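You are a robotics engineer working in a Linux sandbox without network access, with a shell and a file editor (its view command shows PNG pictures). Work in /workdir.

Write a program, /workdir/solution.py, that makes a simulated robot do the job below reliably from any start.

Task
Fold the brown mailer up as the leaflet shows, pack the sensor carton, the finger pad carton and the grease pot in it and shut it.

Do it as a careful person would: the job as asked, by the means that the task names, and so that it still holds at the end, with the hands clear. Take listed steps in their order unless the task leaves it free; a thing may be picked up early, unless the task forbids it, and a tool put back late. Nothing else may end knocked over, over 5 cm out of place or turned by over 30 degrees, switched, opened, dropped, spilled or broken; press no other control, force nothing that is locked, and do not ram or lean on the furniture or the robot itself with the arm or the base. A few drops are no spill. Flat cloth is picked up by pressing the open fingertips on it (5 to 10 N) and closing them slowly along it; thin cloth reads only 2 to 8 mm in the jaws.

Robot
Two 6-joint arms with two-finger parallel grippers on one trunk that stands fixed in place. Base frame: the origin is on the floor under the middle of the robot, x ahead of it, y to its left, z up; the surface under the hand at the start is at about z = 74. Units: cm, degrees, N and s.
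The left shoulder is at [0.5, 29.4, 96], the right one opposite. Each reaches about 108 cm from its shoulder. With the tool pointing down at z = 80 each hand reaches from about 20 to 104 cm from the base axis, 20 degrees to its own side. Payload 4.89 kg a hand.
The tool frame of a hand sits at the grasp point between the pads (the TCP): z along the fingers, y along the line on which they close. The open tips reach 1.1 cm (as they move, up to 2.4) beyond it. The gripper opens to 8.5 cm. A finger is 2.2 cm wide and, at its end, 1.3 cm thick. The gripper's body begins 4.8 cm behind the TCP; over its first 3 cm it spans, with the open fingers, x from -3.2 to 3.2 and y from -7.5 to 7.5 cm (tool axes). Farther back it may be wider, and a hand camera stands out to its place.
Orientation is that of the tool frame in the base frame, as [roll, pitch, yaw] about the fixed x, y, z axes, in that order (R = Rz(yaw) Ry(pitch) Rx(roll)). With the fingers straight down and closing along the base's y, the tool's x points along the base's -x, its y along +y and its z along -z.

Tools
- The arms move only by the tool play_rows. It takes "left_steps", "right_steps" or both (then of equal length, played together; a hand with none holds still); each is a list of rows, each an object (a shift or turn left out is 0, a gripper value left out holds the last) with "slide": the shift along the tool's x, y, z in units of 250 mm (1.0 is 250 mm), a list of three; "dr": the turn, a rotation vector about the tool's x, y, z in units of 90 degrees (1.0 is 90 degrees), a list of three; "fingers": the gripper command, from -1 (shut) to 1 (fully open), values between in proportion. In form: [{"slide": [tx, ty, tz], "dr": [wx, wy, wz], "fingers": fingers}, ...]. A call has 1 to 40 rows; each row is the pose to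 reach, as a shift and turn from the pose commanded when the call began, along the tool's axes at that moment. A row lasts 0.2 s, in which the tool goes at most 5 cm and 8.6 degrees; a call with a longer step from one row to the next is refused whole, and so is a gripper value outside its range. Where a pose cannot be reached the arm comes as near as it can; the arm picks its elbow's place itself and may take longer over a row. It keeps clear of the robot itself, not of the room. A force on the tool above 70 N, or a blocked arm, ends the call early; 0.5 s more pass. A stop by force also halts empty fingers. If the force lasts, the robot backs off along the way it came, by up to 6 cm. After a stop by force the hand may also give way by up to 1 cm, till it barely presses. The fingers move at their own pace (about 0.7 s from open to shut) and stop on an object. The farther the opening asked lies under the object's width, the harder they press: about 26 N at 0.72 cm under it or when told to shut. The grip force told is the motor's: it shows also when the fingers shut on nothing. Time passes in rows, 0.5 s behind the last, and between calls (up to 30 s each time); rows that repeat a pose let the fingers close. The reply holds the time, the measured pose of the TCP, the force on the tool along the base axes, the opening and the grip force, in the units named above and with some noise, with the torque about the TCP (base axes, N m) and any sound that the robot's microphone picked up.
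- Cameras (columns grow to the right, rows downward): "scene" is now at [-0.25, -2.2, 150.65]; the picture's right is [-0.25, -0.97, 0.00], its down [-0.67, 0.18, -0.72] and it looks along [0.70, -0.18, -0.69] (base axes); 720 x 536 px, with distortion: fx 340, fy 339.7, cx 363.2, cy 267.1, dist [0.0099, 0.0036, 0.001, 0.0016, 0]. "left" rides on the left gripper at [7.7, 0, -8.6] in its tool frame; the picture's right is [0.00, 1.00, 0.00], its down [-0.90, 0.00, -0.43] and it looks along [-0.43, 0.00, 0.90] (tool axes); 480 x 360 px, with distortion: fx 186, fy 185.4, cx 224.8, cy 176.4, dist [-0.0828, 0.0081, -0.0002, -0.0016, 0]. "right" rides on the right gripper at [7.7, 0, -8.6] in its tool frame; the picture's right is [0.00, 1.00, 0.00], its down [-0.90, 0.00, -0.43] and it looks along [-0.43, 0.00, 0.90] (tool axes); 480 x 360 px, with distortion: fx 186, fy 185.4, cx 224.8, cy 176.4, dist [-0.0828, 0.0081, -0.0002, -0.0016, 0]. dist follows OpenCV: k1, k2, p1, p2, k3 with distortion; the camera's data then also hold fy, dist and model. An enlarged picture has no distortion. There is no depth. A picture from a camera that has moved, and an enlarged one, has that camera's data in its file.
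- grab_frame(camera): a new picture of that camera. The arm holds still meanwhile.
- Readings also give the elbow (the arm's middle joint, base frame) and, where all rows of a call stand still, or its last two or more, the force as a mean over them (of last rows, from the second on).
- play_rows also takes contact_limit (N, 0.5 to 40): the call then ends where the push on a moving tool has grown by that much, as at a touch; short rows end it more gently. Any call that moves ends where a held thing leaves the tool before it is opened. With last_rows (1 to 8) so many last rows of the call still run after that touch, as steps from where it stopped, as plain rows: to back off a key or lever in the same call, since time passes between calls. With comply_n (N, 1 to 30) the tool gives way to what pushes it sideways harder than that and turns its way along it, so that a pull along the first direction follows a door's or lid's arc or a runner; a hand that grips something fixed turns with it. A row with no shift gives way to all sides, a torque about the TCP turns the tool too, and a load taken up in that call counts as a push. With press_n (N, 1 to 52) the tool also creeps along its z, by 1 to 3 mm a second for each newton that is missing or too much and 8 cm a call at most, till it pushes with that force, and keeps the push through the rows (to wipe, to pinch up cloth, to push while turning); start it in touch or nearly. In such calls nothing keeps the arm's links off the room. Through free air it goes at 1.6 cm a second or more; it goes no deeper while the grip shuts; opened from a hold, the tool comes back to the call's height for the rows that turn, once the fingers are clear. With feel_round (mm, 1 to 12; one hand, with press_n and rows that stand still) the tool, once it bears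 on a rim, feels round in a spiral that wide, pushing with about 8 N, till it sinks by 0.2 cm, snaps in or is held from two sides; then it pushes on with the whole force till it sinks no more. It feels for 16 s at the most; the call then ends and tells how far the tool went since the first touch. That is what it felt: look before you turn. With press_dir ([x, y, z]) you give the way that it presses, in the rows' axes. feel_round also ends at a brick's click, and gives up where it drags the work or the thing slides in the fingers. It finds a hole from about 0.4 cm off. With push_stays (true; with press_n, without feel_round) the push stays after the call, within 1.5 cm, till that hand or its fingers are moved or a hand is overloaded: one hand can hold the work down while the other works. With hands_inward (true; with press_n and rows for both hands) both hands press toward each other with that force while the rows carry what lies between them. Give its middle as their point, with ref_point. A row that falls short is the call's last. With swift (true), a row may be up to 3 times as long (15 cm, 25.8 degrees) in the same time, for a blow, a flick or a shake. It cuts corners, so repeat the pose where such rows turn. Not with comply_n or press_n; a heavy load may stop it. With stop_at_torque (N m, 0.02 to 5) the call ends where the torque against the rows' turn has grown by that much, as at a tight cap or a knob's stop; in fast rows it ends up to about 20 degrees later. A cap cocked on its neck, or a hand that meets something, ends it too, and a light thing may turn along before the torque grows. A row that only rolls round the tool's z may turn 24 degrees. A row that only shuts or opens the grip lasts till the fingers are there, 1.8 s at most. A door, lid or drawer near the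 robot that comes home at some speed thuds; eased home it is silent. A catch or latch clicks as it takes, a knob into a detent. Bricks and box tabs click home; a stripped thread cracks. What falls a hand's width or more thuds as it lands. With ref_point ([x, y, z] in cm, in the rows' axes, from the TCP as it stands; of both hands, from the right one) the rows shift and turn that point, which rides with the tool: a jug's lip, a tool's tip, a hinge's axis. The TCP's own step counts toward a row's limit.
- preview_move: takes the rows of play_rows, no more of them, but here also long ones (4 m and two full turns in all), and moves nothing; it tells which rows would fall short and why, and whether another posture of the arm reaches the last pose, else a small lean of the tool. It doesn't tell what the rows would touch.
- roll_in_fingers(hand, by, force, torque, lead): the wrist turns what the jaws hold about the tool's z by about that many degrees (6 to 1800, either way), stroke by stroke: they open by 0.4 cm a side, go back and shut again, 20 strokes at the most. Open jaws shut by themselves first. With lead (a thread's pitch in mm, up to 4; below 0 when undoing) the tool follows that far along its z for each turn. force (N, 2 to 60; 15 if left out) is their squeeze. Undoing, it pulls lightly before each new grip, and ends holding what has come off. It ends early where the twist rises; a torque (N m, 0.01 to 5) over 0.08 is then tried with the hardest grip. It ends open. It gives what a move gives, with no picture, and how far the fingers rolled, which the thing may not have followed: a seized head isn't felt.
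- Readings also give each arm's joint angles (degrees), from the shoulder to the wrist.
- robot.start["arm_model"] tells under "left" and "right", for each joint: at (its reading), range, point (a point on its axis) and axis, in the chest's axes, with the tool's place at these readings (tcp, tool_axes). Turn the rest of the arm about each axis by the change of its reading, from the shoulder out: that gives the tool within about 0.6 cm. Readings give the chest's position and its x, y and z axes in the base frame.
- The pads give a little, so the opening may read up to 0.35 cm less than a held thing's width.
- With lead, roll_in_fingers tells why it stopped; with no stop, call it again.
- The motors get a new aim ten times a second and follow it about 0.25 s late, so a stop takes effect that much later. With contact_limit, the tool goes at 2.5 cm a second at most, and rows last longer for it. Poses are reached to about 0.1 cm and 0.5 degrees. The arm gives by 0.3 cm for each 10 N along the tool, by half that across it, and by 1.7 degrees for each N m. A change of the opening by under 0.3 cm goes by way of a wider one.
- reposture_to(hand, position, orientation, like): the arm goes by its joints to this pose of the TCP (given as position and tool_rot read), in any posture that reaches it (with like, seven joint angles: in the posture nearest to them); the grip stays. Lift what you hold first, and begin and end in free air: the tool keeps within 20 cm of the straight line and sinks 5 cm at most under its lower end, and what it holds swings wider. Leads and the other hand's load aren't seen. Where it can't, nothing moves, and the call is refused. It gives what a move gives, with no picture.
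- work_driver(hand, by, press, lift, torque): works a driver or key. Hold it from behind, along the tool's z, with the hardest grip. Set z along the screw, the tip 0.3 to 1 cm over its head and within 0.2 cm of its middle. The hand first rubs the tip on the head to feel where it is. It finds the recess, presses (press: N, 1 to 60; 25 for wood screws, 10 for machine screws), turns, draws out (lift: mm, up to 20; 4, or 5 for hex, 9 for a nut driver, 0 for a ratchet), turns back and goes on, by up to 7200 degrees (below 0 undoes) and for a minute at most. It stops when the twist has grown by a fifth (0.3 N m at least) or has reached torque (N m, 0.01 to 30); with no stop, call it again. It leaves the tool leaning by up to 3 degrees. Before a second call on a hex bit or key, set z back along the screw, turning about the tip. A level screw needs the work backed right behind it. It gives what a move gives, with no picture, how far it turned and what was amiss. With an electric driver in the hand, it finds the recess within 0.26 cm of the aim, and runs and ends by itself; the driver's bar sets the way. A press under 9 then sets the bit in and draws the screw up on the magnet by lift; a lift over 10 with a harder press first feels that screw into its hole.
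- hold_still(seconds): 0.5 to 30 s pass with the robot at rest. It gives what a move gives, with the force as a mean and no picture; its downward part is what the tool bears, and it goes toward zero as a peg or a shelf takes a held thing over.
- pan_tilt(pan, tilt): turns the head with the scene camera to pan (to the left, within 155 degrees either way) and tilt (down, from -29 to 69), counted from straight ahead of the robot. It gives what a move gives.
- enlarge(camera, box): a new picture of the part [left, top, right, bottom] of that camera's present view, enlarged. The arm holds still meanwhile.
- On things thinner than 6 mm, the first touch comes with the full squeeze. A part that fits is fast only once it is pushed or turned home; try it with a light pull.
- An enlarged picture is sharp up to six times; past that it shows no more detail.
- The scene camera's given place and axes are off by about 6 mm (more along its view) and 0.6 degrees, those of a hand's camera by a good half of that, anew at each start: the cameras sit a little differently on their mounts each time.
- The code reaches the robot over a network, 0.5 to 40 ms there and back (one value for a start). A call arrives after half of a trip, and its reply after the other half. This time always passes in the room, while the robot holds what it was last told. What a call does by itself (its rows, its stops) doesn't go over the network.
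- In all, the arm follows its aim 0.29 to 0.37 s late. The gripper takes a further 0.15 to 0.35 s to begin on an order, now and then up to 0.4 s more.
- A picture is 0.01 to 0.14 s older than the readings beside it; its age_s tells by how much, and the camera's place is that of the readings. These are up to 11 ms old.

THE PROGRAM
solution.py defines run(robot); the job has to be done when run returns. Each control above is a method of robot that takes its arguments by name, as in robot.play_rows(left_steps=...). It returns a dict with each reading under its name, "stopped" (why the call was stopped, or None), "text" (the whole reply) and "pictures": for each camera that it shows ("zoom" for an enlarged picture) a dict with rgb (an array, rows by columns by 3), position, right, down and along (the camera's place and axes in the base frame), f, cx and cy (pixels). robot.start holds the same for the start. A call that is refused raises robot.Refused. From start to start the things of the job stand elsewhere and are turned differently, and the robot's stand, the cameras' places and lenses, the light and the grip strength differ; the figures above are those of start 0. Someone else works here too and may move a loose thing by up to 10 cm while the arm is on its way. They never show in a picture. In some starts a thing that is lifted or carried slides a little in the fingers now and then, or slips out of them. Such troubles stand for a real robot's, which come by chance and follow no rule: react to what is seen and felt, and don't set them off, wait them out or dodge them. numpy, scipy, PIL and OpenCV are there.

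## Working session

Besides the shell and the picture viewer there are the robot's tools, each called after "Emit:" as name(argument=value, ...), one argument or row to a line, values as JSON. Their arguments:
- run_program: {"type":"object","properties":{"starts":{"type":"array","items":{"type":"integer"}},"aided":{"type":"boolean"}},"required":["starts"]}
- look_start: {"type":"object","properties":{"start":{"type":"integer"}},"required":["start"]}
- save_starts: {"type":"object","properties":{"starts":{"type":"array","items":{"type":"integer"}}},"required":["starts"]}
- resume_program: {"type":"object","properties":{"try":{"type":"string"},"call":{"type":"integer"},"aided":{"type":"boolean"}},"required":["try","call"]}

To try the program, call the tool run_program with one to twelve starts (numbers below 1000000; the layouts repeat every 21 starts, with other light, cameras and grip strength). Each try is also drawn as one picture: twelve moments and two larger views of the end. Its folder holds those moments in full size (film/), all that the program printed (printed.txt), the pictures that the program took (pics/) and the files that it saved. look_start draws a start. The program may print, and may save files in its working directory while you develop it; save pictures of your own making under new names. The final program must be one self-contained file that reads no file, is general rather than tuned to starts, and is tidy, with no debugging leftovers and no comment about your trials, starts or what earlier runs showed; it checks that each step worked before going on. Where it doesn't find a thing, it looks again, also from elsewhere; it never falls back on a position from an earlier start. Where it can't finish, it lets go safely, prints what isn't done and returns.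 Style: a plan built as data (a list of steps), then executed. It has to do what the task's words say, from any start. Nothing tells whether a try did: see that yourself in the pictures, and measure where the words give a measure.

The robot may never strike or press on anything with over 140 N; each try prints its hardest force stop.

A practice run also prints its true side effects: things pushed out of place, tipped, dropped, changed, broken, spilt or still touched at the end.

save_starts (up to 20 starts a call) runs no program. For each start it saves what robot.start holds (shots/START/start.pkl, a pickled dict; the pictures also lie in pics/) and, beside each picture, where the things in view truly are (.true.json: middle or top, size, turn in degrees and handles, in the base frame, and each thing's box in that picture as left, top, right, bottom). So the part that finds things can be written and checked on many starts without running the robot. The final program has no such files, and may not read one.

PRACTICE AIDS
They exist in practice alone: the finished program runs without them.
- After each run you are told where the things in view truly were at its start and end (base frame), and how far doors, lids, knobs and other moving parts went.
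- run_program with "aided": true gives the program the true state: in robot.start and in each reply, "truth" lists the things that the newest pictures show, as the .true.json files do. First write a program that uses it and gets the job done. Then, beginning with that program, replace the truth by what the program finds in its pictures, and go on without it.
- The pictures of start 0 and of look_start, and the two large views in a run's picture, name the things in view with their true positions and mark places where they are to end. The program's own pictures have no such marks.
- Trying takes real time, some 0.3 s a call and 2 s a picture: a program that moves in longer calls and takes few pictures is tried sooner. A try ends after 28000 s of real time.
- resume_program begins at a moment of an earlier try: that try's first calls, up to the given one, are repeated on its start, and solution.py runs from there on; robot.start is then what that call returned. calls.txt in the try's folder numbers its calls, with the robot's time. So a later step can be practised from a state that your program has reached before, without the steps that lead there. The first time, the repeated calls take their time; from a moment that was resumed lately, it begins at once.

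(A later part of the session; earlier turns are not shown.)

```bash
cd /workdir; cat src/a_geom.py src/b_poses.py
```

```text
"""Folds the brown mailer, packs the two cartons and the grease pot in it and shuts it.

Lengths are in cm, angles in degrees and forces in N. The mailer's frame has its origin on the table under the middle
of the mailer's floor, u along the long walls and v toward the lid. A side is 1 (right) or -1 (left); it names a hand
and, once the mailer faces the robot, the end of the mailer that this hand works on.
"""
import itertools
import math
import re
from collections import namedtuple

import cv2
import numpy as np
from scipy import ndimage
from scipy.spatial import KDTree
from scipy.spatial.transform import Rotation


class Trouble(Exception):
    """A move or a step did not do what it should."""


# ---------------------------------------------------------------------------------------------------------- geometry

UP = np.array([0., 0., 1.])
FRONT = (0, -1)
RIGHT, LEFT = 1, -1
NAMES = {RIGHT: 'right', LEFT: 'left'}
TABLE_HEIGHT = 74.


def sin(deg):
    return np.sin(np.radians(deg))


def cos(deg):
    return np.cos(np.radians(deg))


def heading(vector):
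    return math.degrees(math.atan2(vector[1], vector[0]))


def wrap(deg, period=360):
    return (deg + period / 2) % period - period / 2


def unit(vector):
    return np.asarray(vector, float) / np.linalg.norm(vector)


def turn(axis, deg):
    """The rotation matrix about an axis."""
    return cv2.Rodrigues(unit(axis) * math.radians(deg))[0]


def rotation_between(a, b):
    """The rotation vector, along the axes a, that turns them into the axes b."""
    return Rotation.from_matrix(a.T @ b).as_rotvec(degrees=True)


class Frame(namedtuple('Frame', 'x y z yaw')):
    """An upright frame, given in the robot's base frame."""

    @property
    def origin(self):
        return np.array(self[:3])

    @property
    def axes(self):
        return turn(UP, self.yaw)

    def point(self, local):
        return self.origin + np.asarray(local) @ self.axes.T

    def local(self, point):
        return (np.asarray(point) - self.origin) @ self.axes

    def place(self, pose):
        return Pose(self.point(pose.p), self.axes @ pose.R, pose.opening)


def tip_length(opening):
    """How far the finger ends reach beyond the grasp point."""
    return math.sqrt(5.715 ** 2 - (opening / 2 - .6) ** 2) - 3.283


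class Pose(namedtuple('Pose', 'p R opening')):
    """A hand's grasp point, its tool axes and the opening of its fingers."""

    @property
    def tip(self):
        return self.p + self.R[:, 2] * tip_length(self.opening)

    def shifted(self, shift):
        return self._replace(p=self.p + shift)

    def raised(self, height):
        return self.shifted(UP * max(0., height - self.tip[2]))

    def backed(self, distance):
        return self.shifted(-self.R[:, 2] * distance)

    def toward(self, other, part):
        rotation = Rotation.from_rotvec(rotation_between(self.R, other.R) * part, degrees=True).as_matrix()
        return Pose(self.p + (other.p - self.p) * part, self.R @ rotation, other.opening)


def attitude(camera, lean=0., toward=None):
    """Tool axes with the fingers down and the camera on a given side; the wrist then leans toward a direction."""
    x = unit([*camera[:2], 0])
    upright = np.column_stack([x, np.cross(x, UP), -UP])
    return turn(np.cross(UP, x if toward is None else [*toward[:2], 0]), lean) @ upright


def tip_at(point, R, opening=0., offset=(0, 0)):
    """The pose whose finger ends, or a spot beside their middle, are at a point."""
    return Pose(np.asarray(point, float) - R @ [*offset, tip_length(opening)], R, opening)


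# ------------------------------------------------------------------------------------------------- the things' shapes

CARD = .15
Panel = namedtuple('Panel', 'parent crease axis outline')


def cut_blank():
    """The mailer's panels, each with a point and the axis of its crease and its outline on the flat blank."""
    def whole(half):
        return half + [(-u, v) for u, v in half[::-1]]

    ear = [(8.85, 5.3), (13.15, 5.3), (13.55, 5.75), (13.55, 8.5), (11.05, 10.), (8.85, 10.15)]
    wing = [(8.27, 10.6), (9.5, 11.), (10.5, 11.85), (11.9, 13.6), (12.7, 15.), (12.7, 18.45), (8.27, 20.)]
    panels = {
        'floor': Panel(None, None, None, whole([(9.08, -5.1), (9.08, 5.1)])),
        'front wall': Panel('floor', (0, -5.1), (-1, 0),
                            whole([(8.85, -5.1), (8.85, -10.3), (1.1, -10.3), (.6, -9.4)])),
        'back wall': Panel('floor', (0, 5.1), (1, 0), whole([(8.85, 5.1), (8.85, 10.28)])),
        'lid': Panel('back wall', (0, 10.28), (1, 0), whole([(8.27, 10.28), (8.27, 20.25)])),
        'tuck flap': Panel('lid', (0, 20.25), (1, 0),
                           whole([(7.9, 20.25), (7.9, 22.9), (7.6, 24.), (6.8, 24.8), (5.7, 25.1)])),
    }
    for side, end in NAMES.items():
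        for name, parent, outline in (
                ('front ear', 'front wall', [(u, -v) for u, v in ear]),
                ('back ear', 'back wall', ear),
                ('lid wing', 'lid', wing),
                ('outer wall', 'floor', [(9.08, -5.22), (14.28, -5.22), (14.28, 5.22), (9.08, 5.22)]),
                ('wall top', f'{end} outer wall', [(14.28, -4.95), (14.76, -4.95), (14.76, 4.95), (14.28, 4.95)]),
                ('inner wall', f'{end} wall top', [(14.76, -4.95), (19.85, -4.63), (19.85, 4.63), (14.76, 4.95)])):
            mirrored = [(side * u, v) for u, v in outline]
            panels[f'{end} {name}'] = Panel(parent, mirrored[0], (0, -side), mirrored)
    return panels


def dotted(corners, spacing=.5):
    """Points all round a polygon."""
    corners = np.asarray(corners, float)
    return np.vstack([np.linspace(a, b, 1 + int(np.linalg.norm(b - a) / spacing), endpoint=False)
                      for a, b in zip(corners, np.roll(corners, -1, 0))])


PANELS = cut_blank()
OUTLINES = {name: dotted([(u, v, CARD / 2) for u, v in panel.outline]) for name, panel in PANELS.items()}
BLANK = np.vstack(list(OUTLINES.values()))[::4]


def mailer_faces(folds):
    """The outlines of the mailer's panels in its own frame, for the angles of its creases."""
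    placed = {'floor': (np.eye(3), np.zeros(3))}
    for name, panel in PANELS.items():
        if panel.parent:
            R, shift = placed[panel.parent]
            crease, fold = np.array([*panel.crease, CARD / 2]), turn([*panel.axis, 0], folds.get(name, 0.))
            placed[name] = (R @ fold, R @ (crease - fold @ crease) + shift)
    return [OUTLINES[name] @ R.T + shift for name, (R, shift) in placed.items()]


class Item(namedtuple('Item', 'name colour width length height round')):
    """A thing to pack; its frame lies under its middle, with the first axis across its width."""

    def faces(self):
        if self.round:
            plan = [(cos(a), sin(a)) for a in range(0, 360, 20)]
        else:
            plan = [(1, 1), (-1, 1), (-1, -1), (1, -1)]
        foot = np.array([(x * self.width / 2, y * self.length / 2, 0.) for x, y in plan])
        top = foot + UP * self.height
        walls = zip(foot, np.roll(foot, 1, 0), np.roll(top, 1, 0), top)
        return [dotted(face, .3) for face in (top, *walls)]


SENSOR = Item('sensor carton', 'blue', 4., 6., 2.2, False)
FINGER_PADS = Item('finger pad carton', 'yellow', 3.6, 5.4, 2., False)
POT = Item('grease pot', 'red', 4., 4., 2.4, True)
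ITEMS = (SENSOR, FINGER_PADS, POT)


# ------------------------------------------------------------------------------------------------- the robot's shape

Posture = namedtuple('Posture', 'spare room roll links')


def arm_base(side):
    return np.array([6., -42. * side, 96.])


def home(side):
    """A pose out of the way, from which the hand's camera looks over the table."""
    return tip_at([48, -50 * side, TABLE_HEIGHT + 28], attitude((-1, 0), 15))


def posture(side, pose):
    """An arm at a pose: how much farther it could stretch and fold, its wrist's roll, and its links."""
    base, along = arm_base(side), pose.R[:, 2]
    wrist = pose.p - 24.2 * along
    out = wrist - base
    pan = heading(out) - side * math.degrees(math.asin(min(1., 13.4 / math.hypot(*out[:2]))))
    ahead, left = np.array([cos(pan), sin(pan), 0.]), np.array([-sin(pan), cos(pan), 0.])
    outward, last = -side * left, unit(np.cross(along, left))
    bend = wrist - 10 * last
    forearm = bend + 12.7 * outward
    x, z = (forearm - base) @ ahead, forearm[2] - base[2]
    span = math.hypot(x, z)
    lift = math.atan2(z, x) + math.acos(np.clip((42.5 ** 2 + span ** 2 - 39.2 ** 2) / (85 * span), -1, 1))
    elbow = base + 42.5 * (ahead * math.cos(lift) + UP * math.sin(lift)) - .7 * outward
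    roll = math.degrees(math.atan2(np.cross(last, pose.R[:, 0]) @ along, -last @ pose.R[:, 0]))
    links = [(base - 13.8 * outward, elbow - 13.1 * outward, 5.8), (elbow - 13.1 * outward, elbow, 5.8),
             (elbow, forearm, 4.4), (forearm + 2 * outward, bend, 4.4), (bend - 2.5 * last, wrist, 4.4),
             (wrist - 2.5 * along, pose.p - 11 * along, 4.3)]
    return Posture(81.7 - span, min(span - 16.5, math.hypot(*out[:2]) - 18), roll, links)


def hand_balls(pose):
    """Balls (x, y, z, radius) that fill a gripper and its camera."""
    tip, half = tip_length(pose.opening), pose.opening / 2
    balls = [(0, 0, -8.5, 3.9), (0, 0, -5.5, 2.2), (7.7, 0, -9.3, 2.4), (5, 0, -11, 1.6), (-4.2, 0, -7.8, 2),
             (-4.2, 0, -10, 2)]
    for s in (1, -1):
        balls += [(7.7, s, -9.3, 2.2), (0, s * (half + .5), tip - 1, 1.2), (0, s * (half + .6), tip - 2.8, 1.3),
                  (0, s * (half + 1.6), tip - 5, 1.7), (0, s * 5.9, -3, 1.7), (0, s * 5.9, -5.3, 1.7),
                  (0, s * 5.6, -7.3, 1.7), (0, s * (half / 2 + 1), -4, 2)]
    balls = np.array(balls, float)
    return np.column_stack([pose.p + balls[:, :3] @ pose.R.T, balls[:, 3]])


def arm_balls(side, pose):
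    """Balls that fill a whole arm."""
    chains = [np.linspace([*a, radius], [*b, radius], 2 + int(np.linalg.norm(b - a) / 3.5))
              for a, b, radius in posture(side, pose).links]
    return np.vstack([*chains, hand_balls(pose)])


def gap(balls, others):
    distances = np.linalg.norm(balls[:, None, :3] - others[None, :, :3], axis=2)
    return (distances - balls[:, None, 3] - others[None, :, 3]).min()


def reachable(side, poses, spare=1.):
    """Whether an arm can pass through the poses without its wrist meeting a stop."""
    postures = [posture(side, pose) for pose in poses]
    rolls = np.array([each.roll for each in postures])
    return (min(min(each.spare, each.room) for each in postures) >= spare
            and abs(rolls).max() <= 175 - 3 * min(spare, 2) and (abs(np.diff(rolls)) < 120).all())


# --------------------------------------------------------------------------------- hand poses, in the mailer's frame

BACK_WALL_AT_REST = 88.


def spoke(out, deg):
    """The direction that is turned up by an angle from a level one."""
    return np.array([out[0] * cos(deg), out[1] * cos(deg), sin(deg)])


def pushing(point, normal, R):
    """Closed fingers that touch the plane through a point from the side of its normal."""
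    slant, half = (unit(normal) @ R)[:2], np.array([1.1, 1.3])
    corner = -half * np.clip(slant * 4, -1, 1)
    return tip_at(point + unit(normal) * (half @ abs(slant) + corner @ slant), R, 0., corner)


def standing(u, v, R):
    """Closed fingers with their lowest corner on the card."""
    return tip_at([u, v, CARD + 1.1 * abs(R[2, 0]) + 1.3 * abs(R[2, 1])], R)


def aside(side):
    return tip_at([side * 19, -8, 14], attitude(FRONT))


def flap_holder(side, camera=1, lean=15., out=12.8):
    """Open fingertips on a side wall that still lies flat."""
    return tip_at([side * out, 0, CARD + 1.1 * sin(lean)], attitude([side * camera, 0], lean), 7.)


def floor_holder(side):
    """Closed fingers on the floor, between the ears of their own end."""
    return standing(side * 4.7, -1.3, attitude(FRONT, 15))


def rim_holder(side, overhang):
    """Closed fingers on the front end of a finished side wall; with no overhang the lid's wing passes them."""
    return tip_at([side * (8.7 - overhang), -3.6, 5.45 + overhang * .4], attitude([side, 0], 22), 0., (-1.1, 0))


def ridge(u, wall, lid):
    """A point of the tuck flap's crease, for the angles of back wall and lid to the table."""
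    return np.array([u, 5.1, CARD / 2]) + 5.18 * spoke((0, 1), wall) + 9.97 * spoke((0, 1), lid)


def over_ridge(side, u, wall, lid, deep, lean=0., opening=0.):
    """Fingers astride the tuck flap's crease, their ends deep beyond it (or short of it, below 0)."""
    R = attitude([side, 0], lean, (0, 1))
    return tip_at(ridge(side * u, wall, lid) + R[:, 2] * deep, R, opening)


def on_tuck(side, lid, tuck, opening=0.):
    return over_ridge(side, 3., BACK_WALL_AT_REST, lid, -1.8, 90. - lid - tuck, opening)


def on_lid(side, opening=0.):
    return tip_at(ridge(side * 3., BACK_WALL_AT_REST, 90) - UP, attitude([side, 0], 20), opening)


def behind_ear(side, end, angle):
    """The finger behind an ear of the front (end -1) or back (end 1) wall, for the ear's angle.

    It pushes low, so as not to tip the wall, but for the last ear, whose wall is propped by then.
    """
    along = np.array([side * cos(angle), -end * sin(angle), 0])
    normal = np.array([side * sin(angle), end * cos(angle), 0])
    propped = (side, end) == (LEFT, -1)
    if end < 0:
        swing = np.interp(angle, [-10, 20, 120], [-20, 10, 85])
        camera = [-side * cos(swing), -sin(swing)]
        R = attitude(camera, np.interp(angle, [55, 90, 130], [2 if propped else 18, 13, 8]), normal)
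    else:
        swing = np.interp(angle, [20, 120], [10, 85])
        camera = [side * cos(swing), -sin(swing)]
        R = attitude(camera, np.interp(angle, [0, 60, 120], [42, 30, 14]), np.add(camera, [side * .6, 0]))
    height = np.interp(angle, [50, 90, 130, 155], [3.1 if propped else 2.3, 2.3, 2.3, 1.1])
    hinge = np.array([side * 8.85, end * 5.1, height])
    return pushing(hinge + along * np.interp(angle, [40, 90], [3.3, 2.6]) + normal * CARD / 2, normal, R)


def ear_sweep(side, end):
    """The finger's way round an ear's edge and on, till the ear is bent well past square."""
    sweep = [behind_ear(side, end, angle) for angle in [*range(10, 151, 10), 159]]
    if end < 0:
        return [behind_ear(side, end, angle) for angle in range(-60, 10, 10)] + sweep
    return [sweep[0].shifted([side * du, dv, 0]) for du, dv in ((3.5, 5.7), (-1.1, 5.3), (-.2, 2.5))] + sweep


def beyond_tab(side):
    """Closed fingers by the end of a side wall that still lies flat."""
    return pushing(np.array([side * 21, 0, 2.]), (side, 0, 0), attitude([side, 0]))


def outer_pad(side, point, lean, opening):
    """Fingers that lean outward, with the lower edge of the outer pad at a point."""
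    return tip_at(point + spoke((-side, 0), lean) * opening / 2, attitude(FRONT, lean, [side, 0]), opening)


def astride_wall(side, height, lean, opening, out=0.):
    """Open fingers over a side wall, the outer one against it."""
    return outer_pad(side, np.array([side * (9.37 + out), 1., height]), lean, opening)


def round_wall(side, height, opening):
    """Upright fingers on both faces of a finished side wall."""
    return tip_at([side * 8.88, 1., height], attitude(FRONT), opening)


def behind_wing(side, angle):
    along, normal = np.array([side * cos(angle), -sin(angle), 0]), np.array([side * sin(angle), cos(angle), 0])
    hinge = ridge(side * 8.27, BACK_WALL_AT_REST, 90) * (1, 1, 0) + UP * 11.6
    return pushing(hinge + along * 3.4 + normal * CARD / 2, normal, attitude(FRONT, 60, [side, 0]))


def behind_lid(side, lid, down, lean, opening):
    """Open fingers, the far one with its end on the outside of the lid, some way down from the tuck flap."""
    point = (ridge(side, BACK_WALL_AT_REST, lid) - down * spoke((0, 1), max(lid, 90 + lean))
             + CARD / 2 * spoke((0, 1), lid - 90))
    return tip_at(point - spoke((0, 1), lean) * opening / 2, attitude([side, 0], lean, FRONT), opening)


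def across_corner(side, lid, tuck, down_lid, down_tuck):
    """One finger's end on the outside of the lid and the other's on the outside of the tuck flap."""
    corner = ridge(side, BACK_WALL_AT_REST, lid)
    far = corner - down_lid * spoke((0, 1), lid) + CARD / 2 * spoke((0, 1), lid - 90)
    near = corner + down_tuck * spoke((0, 1), lid + tuck) + CARD / 2 * spoke((0, 1), lid + tuck - 90)
    R = attitude([side, 0], heading((far - near)[1:]), FRONT)
    return tip_at((far + near) / 2, R, float(np.linalg.norm(far - near)))
```

```bash
cd /workdir; cat src/d_rig.py src/e_plans.py src/g_run.py src/x_debug.py
```

```text
# ------------------------------------------------------------------------------------------------------------ moving

def stepped(start, poses, speed=4.5, spin=8.):
    """The rows from a start through the poses, with at most speed cm and spin degrees from one to the next."""
    rows = []
    for pose in poses:
        count = max(np.linalg.norm(pose.p - start.p) / speed, np.linalg.norm(rotation_between(start.R, pose.R)) / spin)
        count = max(1, math.ceil(count - 1e-6))
        rows += [start.toward(pose, (k + 1) / count) for k in range(count)]
        start = pose
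    return rows


def within_reach(side, pose, room=1.):
    """A pose drawn in toward the arm's base, or pushed out from it, as far as the arm demands."""
    inward = unit((arm_base(side) - pose.p) * (1, 1, 0))
    for _ in range(3):
        arm = posture(side, pose)
        pose = pose.shifted(inward * 1.1 * (max(0., 1. - arm.spare) - max(0., room - arm.room)))
    return pose


def lifted(side, pose, height):
    return within_reach(side, pose.raised(height))


def crossing(side, start, goal):
    """The waypoints from one pose to another that keep the wrist off the body and its roll inside its range."""
    middle = start.toward(goal, .5)
    unwound = middle._replace(R=attitude(arm_base(side) - middle.p))
    ways = [[goal]] + [[within_reach(side, via, 6.), goal] for via in (middle, unwound)]
    return next((way for way in ways if reachable(side, stepped(start, way), 0.)), ways[-1])


class Rig:
    """The robot's two arms and its cameras, in the base frame."""

    def __init__(self, robot):
        self.robot, self.reading = robot, robot.start
        self.aims = {side: self.pose(side) for side in NAMES}
        self.lenses = dict(robot.start['pictures'])
        self.lens_poses = dict(self.aims)
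        self.mounts = {camera: np.zeros(6) for camera in self.lenses}
        self.clicked = False

    def pose(self, side):
        name = NAMES[side]
        R = Rotation.from_euler('xyz', self.reading[f'{name}_tool_rot'], degrees=True).as_matrix()
        return Pose(np.array(self.reading[f'{name}_position'], float), R, min(self.reading[f'{name}_opening'], 8.5))

    def force(self, side):
        return np.array(self.reading[f'{NAMES[side]}_wrist_force'], float)

    def call(self, tool, **arguments):
        try:
            reply = getattr(self.robot, tool)(**arguments)
        except self.robot.Refused as refusal:
            raise Trouble(f'{tool} was refused: {refusal}') from refusal
        if 'left_position' in reply:
            self.reading = reply
        self.clicked |= 'click' in reply['text']
        noted(self, tool, reply)  #D
        return reply

    def sync(self, side):
        """Takes the hand's measured pose as the one that the next rows start from."""
        self.aims[side] = self.pose(side)._replace(opening=self.aims[side].opening)

    def is_safe(self, paths):
        """Whether the arms can follow the paths without meeting each other."""
        poses = dict(self.aims)
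        for k in range(max(map(len, paths.values()))):
            poses.update({side: path[k] for side, path in paths.items() if k < len(path)})
            if gap(*(arm_balls(side, pose) for side, pose in poses.items())) < -.8:
                return False
        return all(reachable(side, path, 0.) for side, path in paths.items())

    def row(self, side, pose, with_fingers):
        aim = self.aims[side]
        row = {'slide': ((pose.p - aim.p) @ aim.R / 25).tolist(), 'dr': (rotation_between(aim.R, pose.R) / 90).tolist()}
        return dict(row, fingers=float(np.clip(pose.opening / 4.25 - 1, -1, 1))) if with_fingers else row

    def play(self, paths, carrying=False, **options):
        """Plays each hand's rows; gives the reason if they were stopped.

        What slides between the fingers stops a call as a lost load does, so the rows go on unless a load is gone.
        """
        if not self.is_safe(paths):
            unsafe(self, paths)  #D
            raise Trouble('the arms cannot take that way')
        resumed = 0
        while any(paths.values()):
            length = min(max(map(len, paths.values())), 40)
            batch = {side: (path + [(path or [self.aims[side]])[-1]] * length)[:length] for side, path in paths.items()}
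            steps = {f'{NAMES[side]}_steps': [self.row(side, pose, not options) for pose in rows]
                     for side, rows in batch.items()}
            reply = self.call('play_rows', **steps, **options)
            stopped = reply['stopped'] or ('a pose was out of reach' if 'out of reach' in reply['text'] else None)
            for side, rows in batch.items():
                self.aims[side] = rows[-1]
                if stopped or 'press_n' in options:
                    self.sync(side)
            slid = re.search(r'row (\d+).*left the tool', stopped or '')
            if stopped and (not slid or resumed > 5 or carrying and not all(map(self.has_load, paths))):
                return stopped
            paths = {side: path[int(slid[1]) - 1 if slid else length:] for side, path in paths.items()}
            if slid:
                paths = {side: stepped(self.aims[side], path[:1], 1.5) + path[1:] for side, path in paths.items()}
                resumed += 1
        return None

    def move(self, side, poses, speed=4.5, spin=8., hold=0, **options):
        rows = stepped(self.aims[side], poses, speed, spin)
        return self.play({side: rows + rows[-1:] * hold}, **options)

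    def route(self, side, goal, height):
        """The three legs of a way that goes up to a height, across, and down to a goal."""
        start = self.aims[side]
        up, over = lifted(side, start, height), lifted(side, goal, height)
        return stepped(start, [up]), stepped(up, crossing(side, up, over)), stepped(over, [goal], 3.5) + [goal] * 2

    def travel(self, goals, height):
        """Takes hands through free air to their goals: together if they can, else in turn."""
        legs = {side: self.route(side, goal, height) for side, goal in goals.items()}
        lengths = np.max([list(map(len, route)) for route in legs.values()], 0)
        paths = {side: [row for leg, length in zip(route, lengths) for row in leg + leg[-1:] * (length - len(leg))]
                 for side, route in legs.items()}
        if len(goals) > 1 and not self.is_safe(paths):
            for side in sorted(goals, key=lambda each: not self.is_safe({each: paths[each]})):
                self.travel({side: goals[side]}, height)
        elif stopped := self.play(paths):
            raise Trouble(stopped)
        for side in goals:
            self.sync(side)

    def wait(self, seconds):
        self.call('hold_still', seconds=seconds)

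    def touch(self, side, depth=3., force=3.):
        """Lowers a hand till it touches something."""
        if not self.move(side, [self.aims[side].shifted(-UP * depth)], .15, contact_limit=force):
            raise Trouble('there was nothing under the fingers')

    def pressing(self, side, force):
        """The options of a call in which a hand presses straight down."""
        return {'press_n': force, 'press_dir': (-UP @ self.aims[side].R).tolist()}

    def is_pressing(self, side):
        return self.force(side)[2] > 8

    def is_gripping(self, side):
        return self.reading[f'{NAMES[side]}_finger_force'] > 3 and self.pose(side).opening > .1

    def has_load(self, side):
        return self.pose(side).opening > 2.5

    def press(self, side, force, preload):
        """Leaves a hand that touches the card pressing on it, with no sideways push but the preload."""
        options = dict(self.pressing(side, force), push_stays=True)
        inward = unit((arm_base(side) - self.aims[side].p) * (1, 1, 0))
        self.move(side, [self.aims[side].shifted(inward * .2 * (not self.is_pressing(side)))], .06, hold=4, **options)
        sideways = (self.force(side) - preload) * (1, 1, 0)
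        if np.linalg.norm(sideways) > 3:
            self.move(side, [self.aims[side].shifted(sideways / 40)], .06, hold=2, **options)
        if self.force(side)[2] < force / 2:
            raise Trouble('the hand does not hold the mailer down')

    def let_go(self, side):
        """Lifts a hand that presses on something."""
        self.move(side, [self.aims[side].shifted(UP * 3.6)], .6, hold=2)
        self.sync(side)

    def view(self, camera, picture):
        balls = np.vstack([arm_balls(side, self.pose(side)) for side in NAMES])
        seen(self, camera, picture, balls)  #D
        return View(camera, picture, self.mounts[camera], balls)

    def grab(self, camera):
        self.lenses[camera] = self.call('grab_frame', camera=camera)['pictures'][camera]
        self.lens_poses.update({side: self.pose(side) for side, name in NAMES.items() if name == camera})
        return self.view(camera, self.lenses[camera])

    def face(self, point):
        """Turns the head toward a point and takes a picture."""
        offset = np.subtract(point[:3], self.lenses['scene']['position'])
        self.call('pan_tilt', pan=heading(offset), tilt=min(heading((math.hypot(*offset[:2]), -offset[2])), 69.))
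        return self.grab('scene')

    def zoom(self, camera, points):
        """An enlarged picture of the part of a camera's view that holds the points."""
        lens = self.lenses[camera]
        for side, name in NAMES.items():
            if name == camera:
                then, now = self.lens_poses[side], self.pose(side)
                points = then.p + (points - now.p) @ now.R @ then.R.T
        pixels = View(camera, lens, self.mounts[camera], np.zeros((0, 4))).project(points)
        whole = np.array(lens['rgb'].shape[1::-1])
        half = whole / 2 * np.clip((np.ptp(pixels, axis=0) / whole).max(), 1 / 6, 1)
        centre = np.clip((pixels.min(0) + pixels.max(0)) / 2, half, whole - half)
        box = [int(edge) for edge in (*(centre - half), *(centre + half))]
        return self.view(camera, self.call('enlarge', camera=camera, box=box)['pictures']['zoom'])


# ---------------------------------------------------------------------------------------------------------- planning

def shortfall(values, wanted):
    return np.maximum(wanted - np.asarray(values), 0)


def depth_in(cells):
    """How deep each cell lies inside the marked ones; below 0 outside."""
    return distance_to(~cells) - distance_to(cells)


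class Table:
    """The free part of the table top, what stands on it, and where the items were last seen."""

    def __init__(self, top, items):
        self.items = items
        self.bare = top
        for frame in items.values():
            top = top | (np.linalg.norm(GRID - frame[:2], axis=2) < 6.5) & (self.hull(self.bare) > 0)
        top = ndimage.binary_closing(top, np.ones((5, 5)))
        self.room = depth_in(top)
        self.inside = self.hull(top)
        self.clearance = depth_in(top | (self.inside < 3))

    @staticmethod
    def hull(cells):
        return depth_in(painted(cells.shape, [cv2.convexHull(cv2.findNonZero(cells.astype(np.uint8)))[:, 0]]) > 0)

    def headroom(self, balls, height):
        """The least gap between balls and what stands on the table, taken to rise steeply from its foot."""
        above = np.maximum(balls[:, 2] - balls[:, 3] - height - 5, 0)
        return (on_grid(self.clearance, balls) - balls[:, 3] + above * .5).min()


def near_side(frame):
    return 1 if frame.y < 15 else -1


def choose_work_frame(table, frame):
    """The place where the blank lies on free table, facing the robot, and both hands reach all round it."""
    near = near_side(frame)
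    stretches = [(side, pose) for side in NAMES for pose in (
        ear_sweep(side, 1)[0], ear_sweep(side, 1)[1], ear_sweep(side, -1)[0], astride_wall(side, 11, 45, 4.5, 9),
        beyond_tab(side).raised(9), behind_wing(side, 0), on_lid(side))]
    stretches += [(near, pushing(np.array([near, 26, 12.]), (0, 1, 0), attitude(FRONT))),
                  (near, over_ridge(near, 3, 94, 50, -6.5, 26, 7))]
    crouches = [behind_ear(near, -1, angle) for angle in (0, 30, 60, 90)] + [
        behind_ear(near, 1, 10), astride_wall(near, 3.4, 45, 4.5, 9),
        pushing(np.array([2.6 * near, -11.2, 0]), (0, -1, 0), attitude(FRONT))]
    footing = np.array([(u, v, 0) for u, v in ((-14, -5), (14, -5), (-21, -1), (21, -1), (2.6 * near, -11))])
    elbow_room = np.array([(u, 28.5, 0) for u in (-3, 0, 3)] + [(u, v, 0) for u in (-24, 24) for v in (-4, 2)])
    nearest = np.array([(2.6 * near, -11, 0), (20 * near, -2.5, 0)])
    choices = []
    for x, y, slant in itertools.product(np.arange(46, 72, 1.), np.arange(10, 35, 1.), (10, 15, 20, 25)):
        trial = Frame(x, -near * y, frame.z, -90 - near * slant)
        cramped = shortfall(np.linalg.norm((trial.point(nearest) - arm_base(near))[:, :2], axis=1).min(), 40.)
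        cost = (.7 * shortfall(on_grid(table.room, trial.point(BLANK)).min(), 2.)
                + 3 * shortfall(on_grid(table.room, trial.point(footing)).min(), 2.)
                + 2 * shortfall(on_grid(table.clearance, trial.point(np.vstack([BLANK, elbow_room]))).min(), 3.)
                + .6 * cramped + .15 * abs(slant - 15) + .3 * shortfall(26, y) + .02 * math.dist(trial[:2], frame[:2]))
        choices.append((cost, trial))
    best = (np.inf, None)
    for cost, trial in sorted(choices):
        if cost > best[0]:
            break
        spare = min(posture(side, trial.place(pose)).spare for side, pose in stretches)
        room = min(posture(near, trial.place(pose)).room for pose in crouches)
        cost += shortfall(spare, 5.) + 5 * shortfall(spare, 2.) + shortfall(room, 2.) + 20 * shortfall(room, .5)
        best = min(best, (cost, trial))
    return best[1]


def slide_path(start, pivot, spin, goal):
    """The blank's frames as its middle is slid to a pivot, it is turned there, and it is slid on to a goal."""
    middle = np.array([0, 4.5, 0])
    first, last = start.point(middle)[:2], goal.point(middle)[:2]
    stages = np.array([[*first, 0], [*pivot, 0], [*pivot, spin], [*last, spin]])
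    rows = np.vstack([np.linspace(a, b, 2 + int(np.linalg.norm((b - a) / (3, 3, 10))))[1:]
                      for a, b in zip(stages, stages[1:])])
    middles = [Frame(x, y, start.z, start.yaw + turned) for x, y, turned in rows]
    return [Frame(*each.point(-middle), each.yaw) for each in middles]


def choose_slide(table, start, goal):
    """The best way to slide the blank to a goal: its frames, the hand, and that hand's pose on the blank."""
    spin = wrap(goal.yaw - start.yaw)
    spins = [spin] if abs(spin) < 130 else [spin, spin - math.copysign(360, spin)]
    centre = (start.point([0, 4.5, 0]) + goal.point([0, 4.5, 0]))[:2] / 2
    choices = []
    for dx, dy, spin in itertools.product(np.arange(-16, 17, 2.), np.arange(-16, 17, 2.), spins):
        path = slide_path(start, centre + (dx, dy), spin, goal)
        points = np.array([frame.point(BLANK[::3]) for frame in path])
        brushes = [np.linalg.norm(points - frame.origin, axis=2).min() for frame in table.items.values()]
        cost = (shortfall(on_grid(table.clearance, points), 2.).max(1).sum()
                + .4 * shortfall(on_grid(table.room, points), .5).max(1).sum() + .1 * len(path)
                + .5 * np.minimum(shortfall(brushes, 6.), 3).sum())
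        for end in NAMES:
            fingertips = [frame.point([[end * 11.7, -4.7, 0], [end * 11.7, 4.7, 0]]) for frame in path]
            choices.append((cost + 10 * shortfall(on_grid(table.room, fingertips).min(), 3.), end, path))
    for _, end, path in sorted(choices):
        grips = []
        for side, camera in itertools.product(NAMES, (1, -1)):
            pose = flap_holder(end, camera, 0., 11.7)._replace(opening=8.2)
            poses = [start.place(pose.raised(14))] + [frame.place(pose) for frame in path]
            if reachable(side, poses, 1.5):
                grips.append((min(posture(side, each).spare for each in poses[::3]), side, pose))
        if grips:
            return path, *max(grips, key=lambda grip: grip[0])[1:]
    raise Trouble('no hand can slide the blank to where it can be folded')


def choose_grasp(item, frame, table, obstacles, upright=False):
    """The hand and pose that take an item with the least lean, clear of the table and of obstacles (balls).

    An upright grasp is square to the item's width, as packing needs it.
    """
    if item.round:
        grips = [(0, turned, item.width, 0) for turned in range(0, 360, 20)]
    elif upright:
        grips = [(0, turned, item.width, 0) for turned in (0, 180)]
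    else:
        grips = [(abs(askew) + 12 * (width > item.width) + 20 * short, turned + askew, width, short)
                 for turned, width in zip(range(0, 360, 90), [item.width, item.length] * 2)
                 for askew in (0, -10, 10, -20, 20) for short in (0, (item.width + item.length - width) / 2 - .8)]
    choices = []
    for (cost, turned, width, short), side, lean in itertools.product(grips, NAMES, range(0, 1 if upright else 61, 10)):
        camera, inward = frame.axes @ turn(UP, turned)[:, 1], arm_base(side) - frame.origin
        toward = camera * math.copysign(1, camera @ inward)
        point = frame.origin + toward * short + UP * ((.8 if item.round else .35) + 1.1 * sin(lean))
        pose = tip_at(point, attitude(camera, lean, toward), width)._replace(opening=min(width + 2.6, 8.5))
        choices.append((cost + lean * .7 + np.linalg.norm(inward) * .1 + 3 * (1 - camera @ unit(inward)), side, pose))
    best = (np.inf, None)
    for cost, side, wide in sorted(choices, key=lambda choice: choice[0]):
        if cost < best[0] and reachable(side, [wide.backed(10), wide, wide.shifted(UP * 4)], 1. if upright else .4):
            for pose in (wide, wide._replace(opening=wide.opening - 1.4)):
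                balls = hand_balls(pose)
                body = balls[balls[:, 3] > 1.5]
                total = cost + 20 * shortfall(table.headroom(balls, frame.z), .5) + 8 * (pose is not wide)
                if (total < best[0] and (body[:, 2] - body[:, 3]).min() > frame.z + .3
                        and all(gap(arm_balls(side, pose.backed(back)), obstacles) > 0 for back in (0, 3, 6, 10))):
                    best = (total, (side, pose))
    return best[1]


def choose_parking(item, table, side, taken):
    """A free spot near an item that a hand reaches upright, away from the taken cells and the other items."""
    room = np.minimum(np.minimum(table.room, table.inside - 1), distance_to(taken))
    for other, frame in table.items.items():
        if other != item:
            room = np.minimum(room, np.linalg.norm(GRID - frame[:2], axis=2) - 4)
    reach = np.linalg.norm(GRID - arm_base(side)[:2], axis=2)
    cost = (10 * shortfall(room, 6.5) + 10 * shortfall(87, reach) + 10 * shortfall(reach, 34)
            + 3 * shortfall(np.linalg.norm(GRID - home(-side).p[:2], axis=2), 35)
            + .3 * np.linalg.norm(GRID - table.items[item][:2], axis=2))
    return GRID[np.unravel_index(cost.argmin(), cost.shape)]



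# ---------------------------------------------------------------------------------------------------------- the plan

Step = namedtuple('Step', 'name action arguments creases check', defaults=[(), {}, Job.expect])
PLAN = [
    Step('find the mailer and the items', Job.survey),
    Step('slide the blank to where both hands reach it', Job.arrange),
    Step('bring the far items near', Job.bring_near),
    Step('check the cameras against the blank', Job.calibrate),
    Step('raise the back wall', Job.raise_back_wall, (), {'back wall': 88, 'lid': -38}),
    Step('raise the front wall', Job.raise_front_wall, (), {'front wall': 90}),
    Step('fold the right ears in', Job.fold_ears, (RIGHT,), {'right front ear': 90, 'right back ear': 90}),
    Step('fold the left ears in', Job.fold_ears, (LEFT,), {'left front ear': 90, 'left back ear': 90}),
    Step('raise and crease the left side wall', Job.crease_side_wall, (LEFT,)),
    Step('lock the left side wall', Job.lock_side_wall, (LEFT,), {'left outer wall': 90}),
    Step('raise and crease the right side wall', Job.crease_side_wall, (RIGHT,)),
    Step('lock the right side wall', Job.lock_side_wall, (RIGHT,), {'right outer wall': 90}),
    Step('see that both side walls hold', Job.check_side_walls),
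    Step('pack the sensor carton at the right end', Job.pack, (SENSOR, 2.5, RIGHT)),
    Step('pack the finger pad carton at the left end', Job.pack, (FINGER_PADS, -2.7, LEFT)),
    Step('pack the grease pot between them', Job.pack, (POT, -.2)),
    Step('see that all is packed', Job.check_packing),
    Step("fold the lid's wings and tuck flap", Job.fold_lid_flaps, (),
         {'lid': -22, 'tuck flap': 64, 'left lid wing': 88, 'right lid wing': 88}),
    Step('shut the lid', Job.shut_lid, (), LID_SHUT, Job.expect_shut),
    Step('square the front wall', Job.square_front, (), LID_SHUT, Job.expect_shut),
]


def perform(job, step):
    """Does a step and checks its creases, with a fresh look and another go after trouble; gives whether it worked."""
    for job.attempt in range(TRIES + 1):
        try:
            if job.attempt:
                job.recover(step.creases)
            step.action(job, *step.arguments)
            if step.creases:
                step.check(job, step.creases)
            return True
        except Trouble as trouble:
            failed(job, trouble)  #D
            print(f'Trying to {step.name}: {trouble}.')
    return False


def run(robot):
    robot.start.setdefault('pictures', {})  #D
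    job = Job(robot)
    for index, step in enumerate(PLAN):
        if skip(job, index, step): continue  #D
        if not perform(job, step):
            print('Not done:', '; '.join(each.name for each in PLAN[index:]))
            break
    else:
        print('The mailer is folded, packed and shut.')
    try:
        job.withdraw()
    except Trouble as trouble:
        print(f'The hands could not go all the way back: {trouble}.')
    ended(job)  #D


import pickle, traceback, time, os
LOG = open('log.txt', 'w')
feel = []; TRUTH = {}; SEEN = set(); NCALL = [0]; JOB = [None]; STEP = ['']
def note(*a):
    print(*[x if not isinstance(x, Frame) else f'({x.x:.1f} {x.y:.1f} {x.yaw:.1f})' for x in a], file=LOG, flush=True)
def take_truth(r):
    if r.get('truth') is not None and r.get('truth') != []:
        SEEN.clear()
        for t in r['truth']:
            n = t['name'].replace('brown mailer ', '')
            if n in TRUTH and 'now' not in t and 'inside' not in n and math.dist(t['centre'], TRUTH[n]['centre']) > 1.5 and JOB[0] and min(math.dist(r.get(h + '_position', (0, 0, 0)), t['centre']) for h in ('left', 'right')) > (16 if 'mailer' in n else 4) and 'left_position' in r:
                note(f'#{NCALL[0]} JUMP', n, TRUTH[n]['centre'], t['centre'], np.round(r['left_position']), np.round(r['right_position']))
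            TRUTH[n] = t; SEEN.add(n)
def noted(rig, tool, r):
    NCALL[0] += 1; take_truth(r)
    if r.get('stopped') and 'changed by' not in r['stopped']: note(f'#{NCALL[0]}   stop:', r['stopped'][11:75])
    extra = [l for l in r['text'].split('\n') if 'heard' in l or 'short' in l]
    if extra: note('   !!', ' | '.join(extra)[:160])
def true_frame():
    m = TRUTH.get('brown mailer')
    if not m: return None
    A = [[0, 0]]; B = [m['centre'][:2]]
    for k, uv in {'left outer wall': (-9.08, 0), 'right outer wall': (9.08, 0), 'front wall': (0, -5.1), 'back wall': (0, 5.1)}.items():
        if k in SEEN: A.append(uv); B.append(TRUTH[k]['pivot'][:2])
    A = np.array(A) @ [1, 1j]; B = np.array(B) @ [1, 1j]
    w = np.sum((B - B.mean()) * np.conj(A - A.mean())) + 70 * np.exp(1j * math.radians(m['yaw'])); w /= abs(w); c = B.mean() - w * A.mean()
    return Frame(c.real, c.imag, 74., math.degrees(np.angle(w)))
LAST = {}
def show(job, tag):
    rig = job.rig; out = [f"#{NCALL[0]} {rig.reading['t']:.0f}s {tag}"]; F = job.frame
    for s in NAMES:
        f = job.force(s)
        if np.linalg.norm(f - LAST.get(s, 0)) > 2.5: out.append(f"{NAMES[s][0]}F[{f[0]:.0f} {f[1]:.0f} {f[2]:.0f}]"); LAST[s] = f
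    for s in NAMES:
        if rig.reading[NAMES[s] + '_finger_force'] > 3 and tag.startswith('pinch') and rig.pose(s).opening > .05: out.append(f"{NAMES[s][0]}o{rig.pose(s).opening:.2f}")
    for k, t in sorted(TRUTH.items()):
        if 'now' in t and k in SEEN and abs(t['now'] - LAST.get(k, 0)) >= 2.5:
            LAST[k] = t['now']; out.append(''.join(w[0] for w in k.split()).upper() + f"={t['now']:.0f}")
    T = true_frame()
    if T:
        e = [*F.local(T.origin)[:2], wrap(T.yaw - F.yaw)]
        if tag.startswith(('found', 'calib', 'survey')) or np.abs((np.array(e) - LAST.get('e', 0)) / [1, 1, 5]).max() > .18:
            out.append(f'e[{e[0]:.2f} {e[1]:.2f} {e[2]:.1f}]'); LAST['e'] = np.array(e)
        for it in ITEMS:
            if it.name in SEEN:
                t = TRUTH[it.name]; q = T.local(t['centre'])
                if abs(q[0]) < 11 and abs(q[1]) < 8 and np.linalg.norm(q - LAST.get(it, 99)) > .3:
                    LAST[it] = q; out.append(f"{it.name[0]}({q[0]:.1f} {q[1]:.1f} {q[2]:.1f} {wrap(t['yaw'] - T.yaw, 180):.0f})")
    note(*out)
def sighted(job, item, camera, fit, frame):
    t = TRUTH.get(item.name); e = ''
    if t and frame: e = f"e[{frame.x - t['centre'][0]:.2f} {frame.y - t['centre'][1]:.2f} {0 if item.round else wrap(frame.yaw - t['yaw'], 180):.0f}]"
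    note(f'#{NCALL[0]} sight {item.name[0]} {camera} {fit:.2f}', frame, e)
def seen(rig, camera, picture, balls):
    job = JOB[0]
    pickle.dump(dict(camera=camera, picture={k: v for k, v in picture.items() if k != 'rgb'}, png=cv2.imencode('.png', np.asarray(picture['rgb']))[1], balls=balls, mount=rig.mounts[camera],
                     truth=dict(TRUTH), true=true_frame() and tuple(true_frame()), step=STEP[0], frame=job.frame and tuple(job.frame), folds=dict(job.folds)), open(f'view_{NCALL[0]:03d}_{camera}.pkl', 'wb'))
def unsafe(rig, paths):
    poses = dict(rig.aims); g = 99
    for k in range(max(map(len, paths.values()))):
        poses.update({side: path[k] for side, path in paths.items() if k < len(path)}); g = min(g, gap(*(arm_balls(s, p) for s, p in poses.items())))
    note('UNSAFE gap', round(g, 1), [(s, round(min(posture(s, p).spare for p in v), 1), round(max(abs(posture(s, p).roll) for p in v))) for s, v in paths.items()])
def failed(job, trouble):
    note('TROUBLE', trouble, [f'{f.name}:{f.lineno}' for f in traceback.extract_tb(trouble.__traceback__)][1:])
    if job.frame: show(job, 'failed')
def ended(job):
    if job.frame: show(job, 'end')
def skip(job, index, step):
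    if JOB[0] is None:
        JOB[0] = job; take_truth(job.rig.robot.start)
        if RESUME:
            st = pickle.loads(RESUME); NCALL[0] = st['ncall']; LAST['from'] = st['index']
            job.frame, job.goal, job.near, job.folds = Frame(*st['frame']), Frame(*st['goal']), st['near'], st['folds']
            job.table = Table(np.unpackbits(st['top'])[:GRID[..., 0].size].reshape(GRID.shape[:2]) > 0, {ITEMS[i]: Frame(*f) for i, f in st['items0']})
            job.table.items = {ITEMS[i]: Frame(*f) for i, f in st['items']}
            job.rig.mounts = st['mounts']; job.rig.lenses = {c: dict(l, rgb=np.zeros(l['rgb'], np.uint8)) for c, l in st['lenses'].items()}
            job.rig.lens_poses = {s: Pose(*p) for s, p in st['lens_poses'].items()}; job.rig.aims = {s: Pose(*p) for s, p in st['aims'].items()}
    if index < LAST.get('from', 0) or index > UNTIL: return True
    STEP[0] = step.name; note(f'== {index} {step.name} at call {NCALL[0]}')
    if job.table:
        LAST.setdefault('items0', [(ITEMS.index(i), tuple(f)) for i, f in job.table.items.items()])
        pickle.dump(dict(ncall=NCALL[0], index=index, frame=tuple(job.frame), goal=tuple(job.goal), near=job.near, folds=job.folds, top=np.packbits(job.table.bare), items0=LAST['items0'],
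                         items=[(ITEMS.index(i), tuple(f)) for i, f in job.table.items.items()], mounts=job.rig.mounts, lenses={c: dict(l, rgb=np.shape(l['rgb'])) for c, l in job.rig.lenses.items()},
                         lens_poses={s: tuple(p) for s, p in job.rig.lens_poses.items()}, aims={s: tuple(p) for s, p in job.rig.aims.items()}), open(f'state_{index}.pkl', 'wb'))
    return False
```

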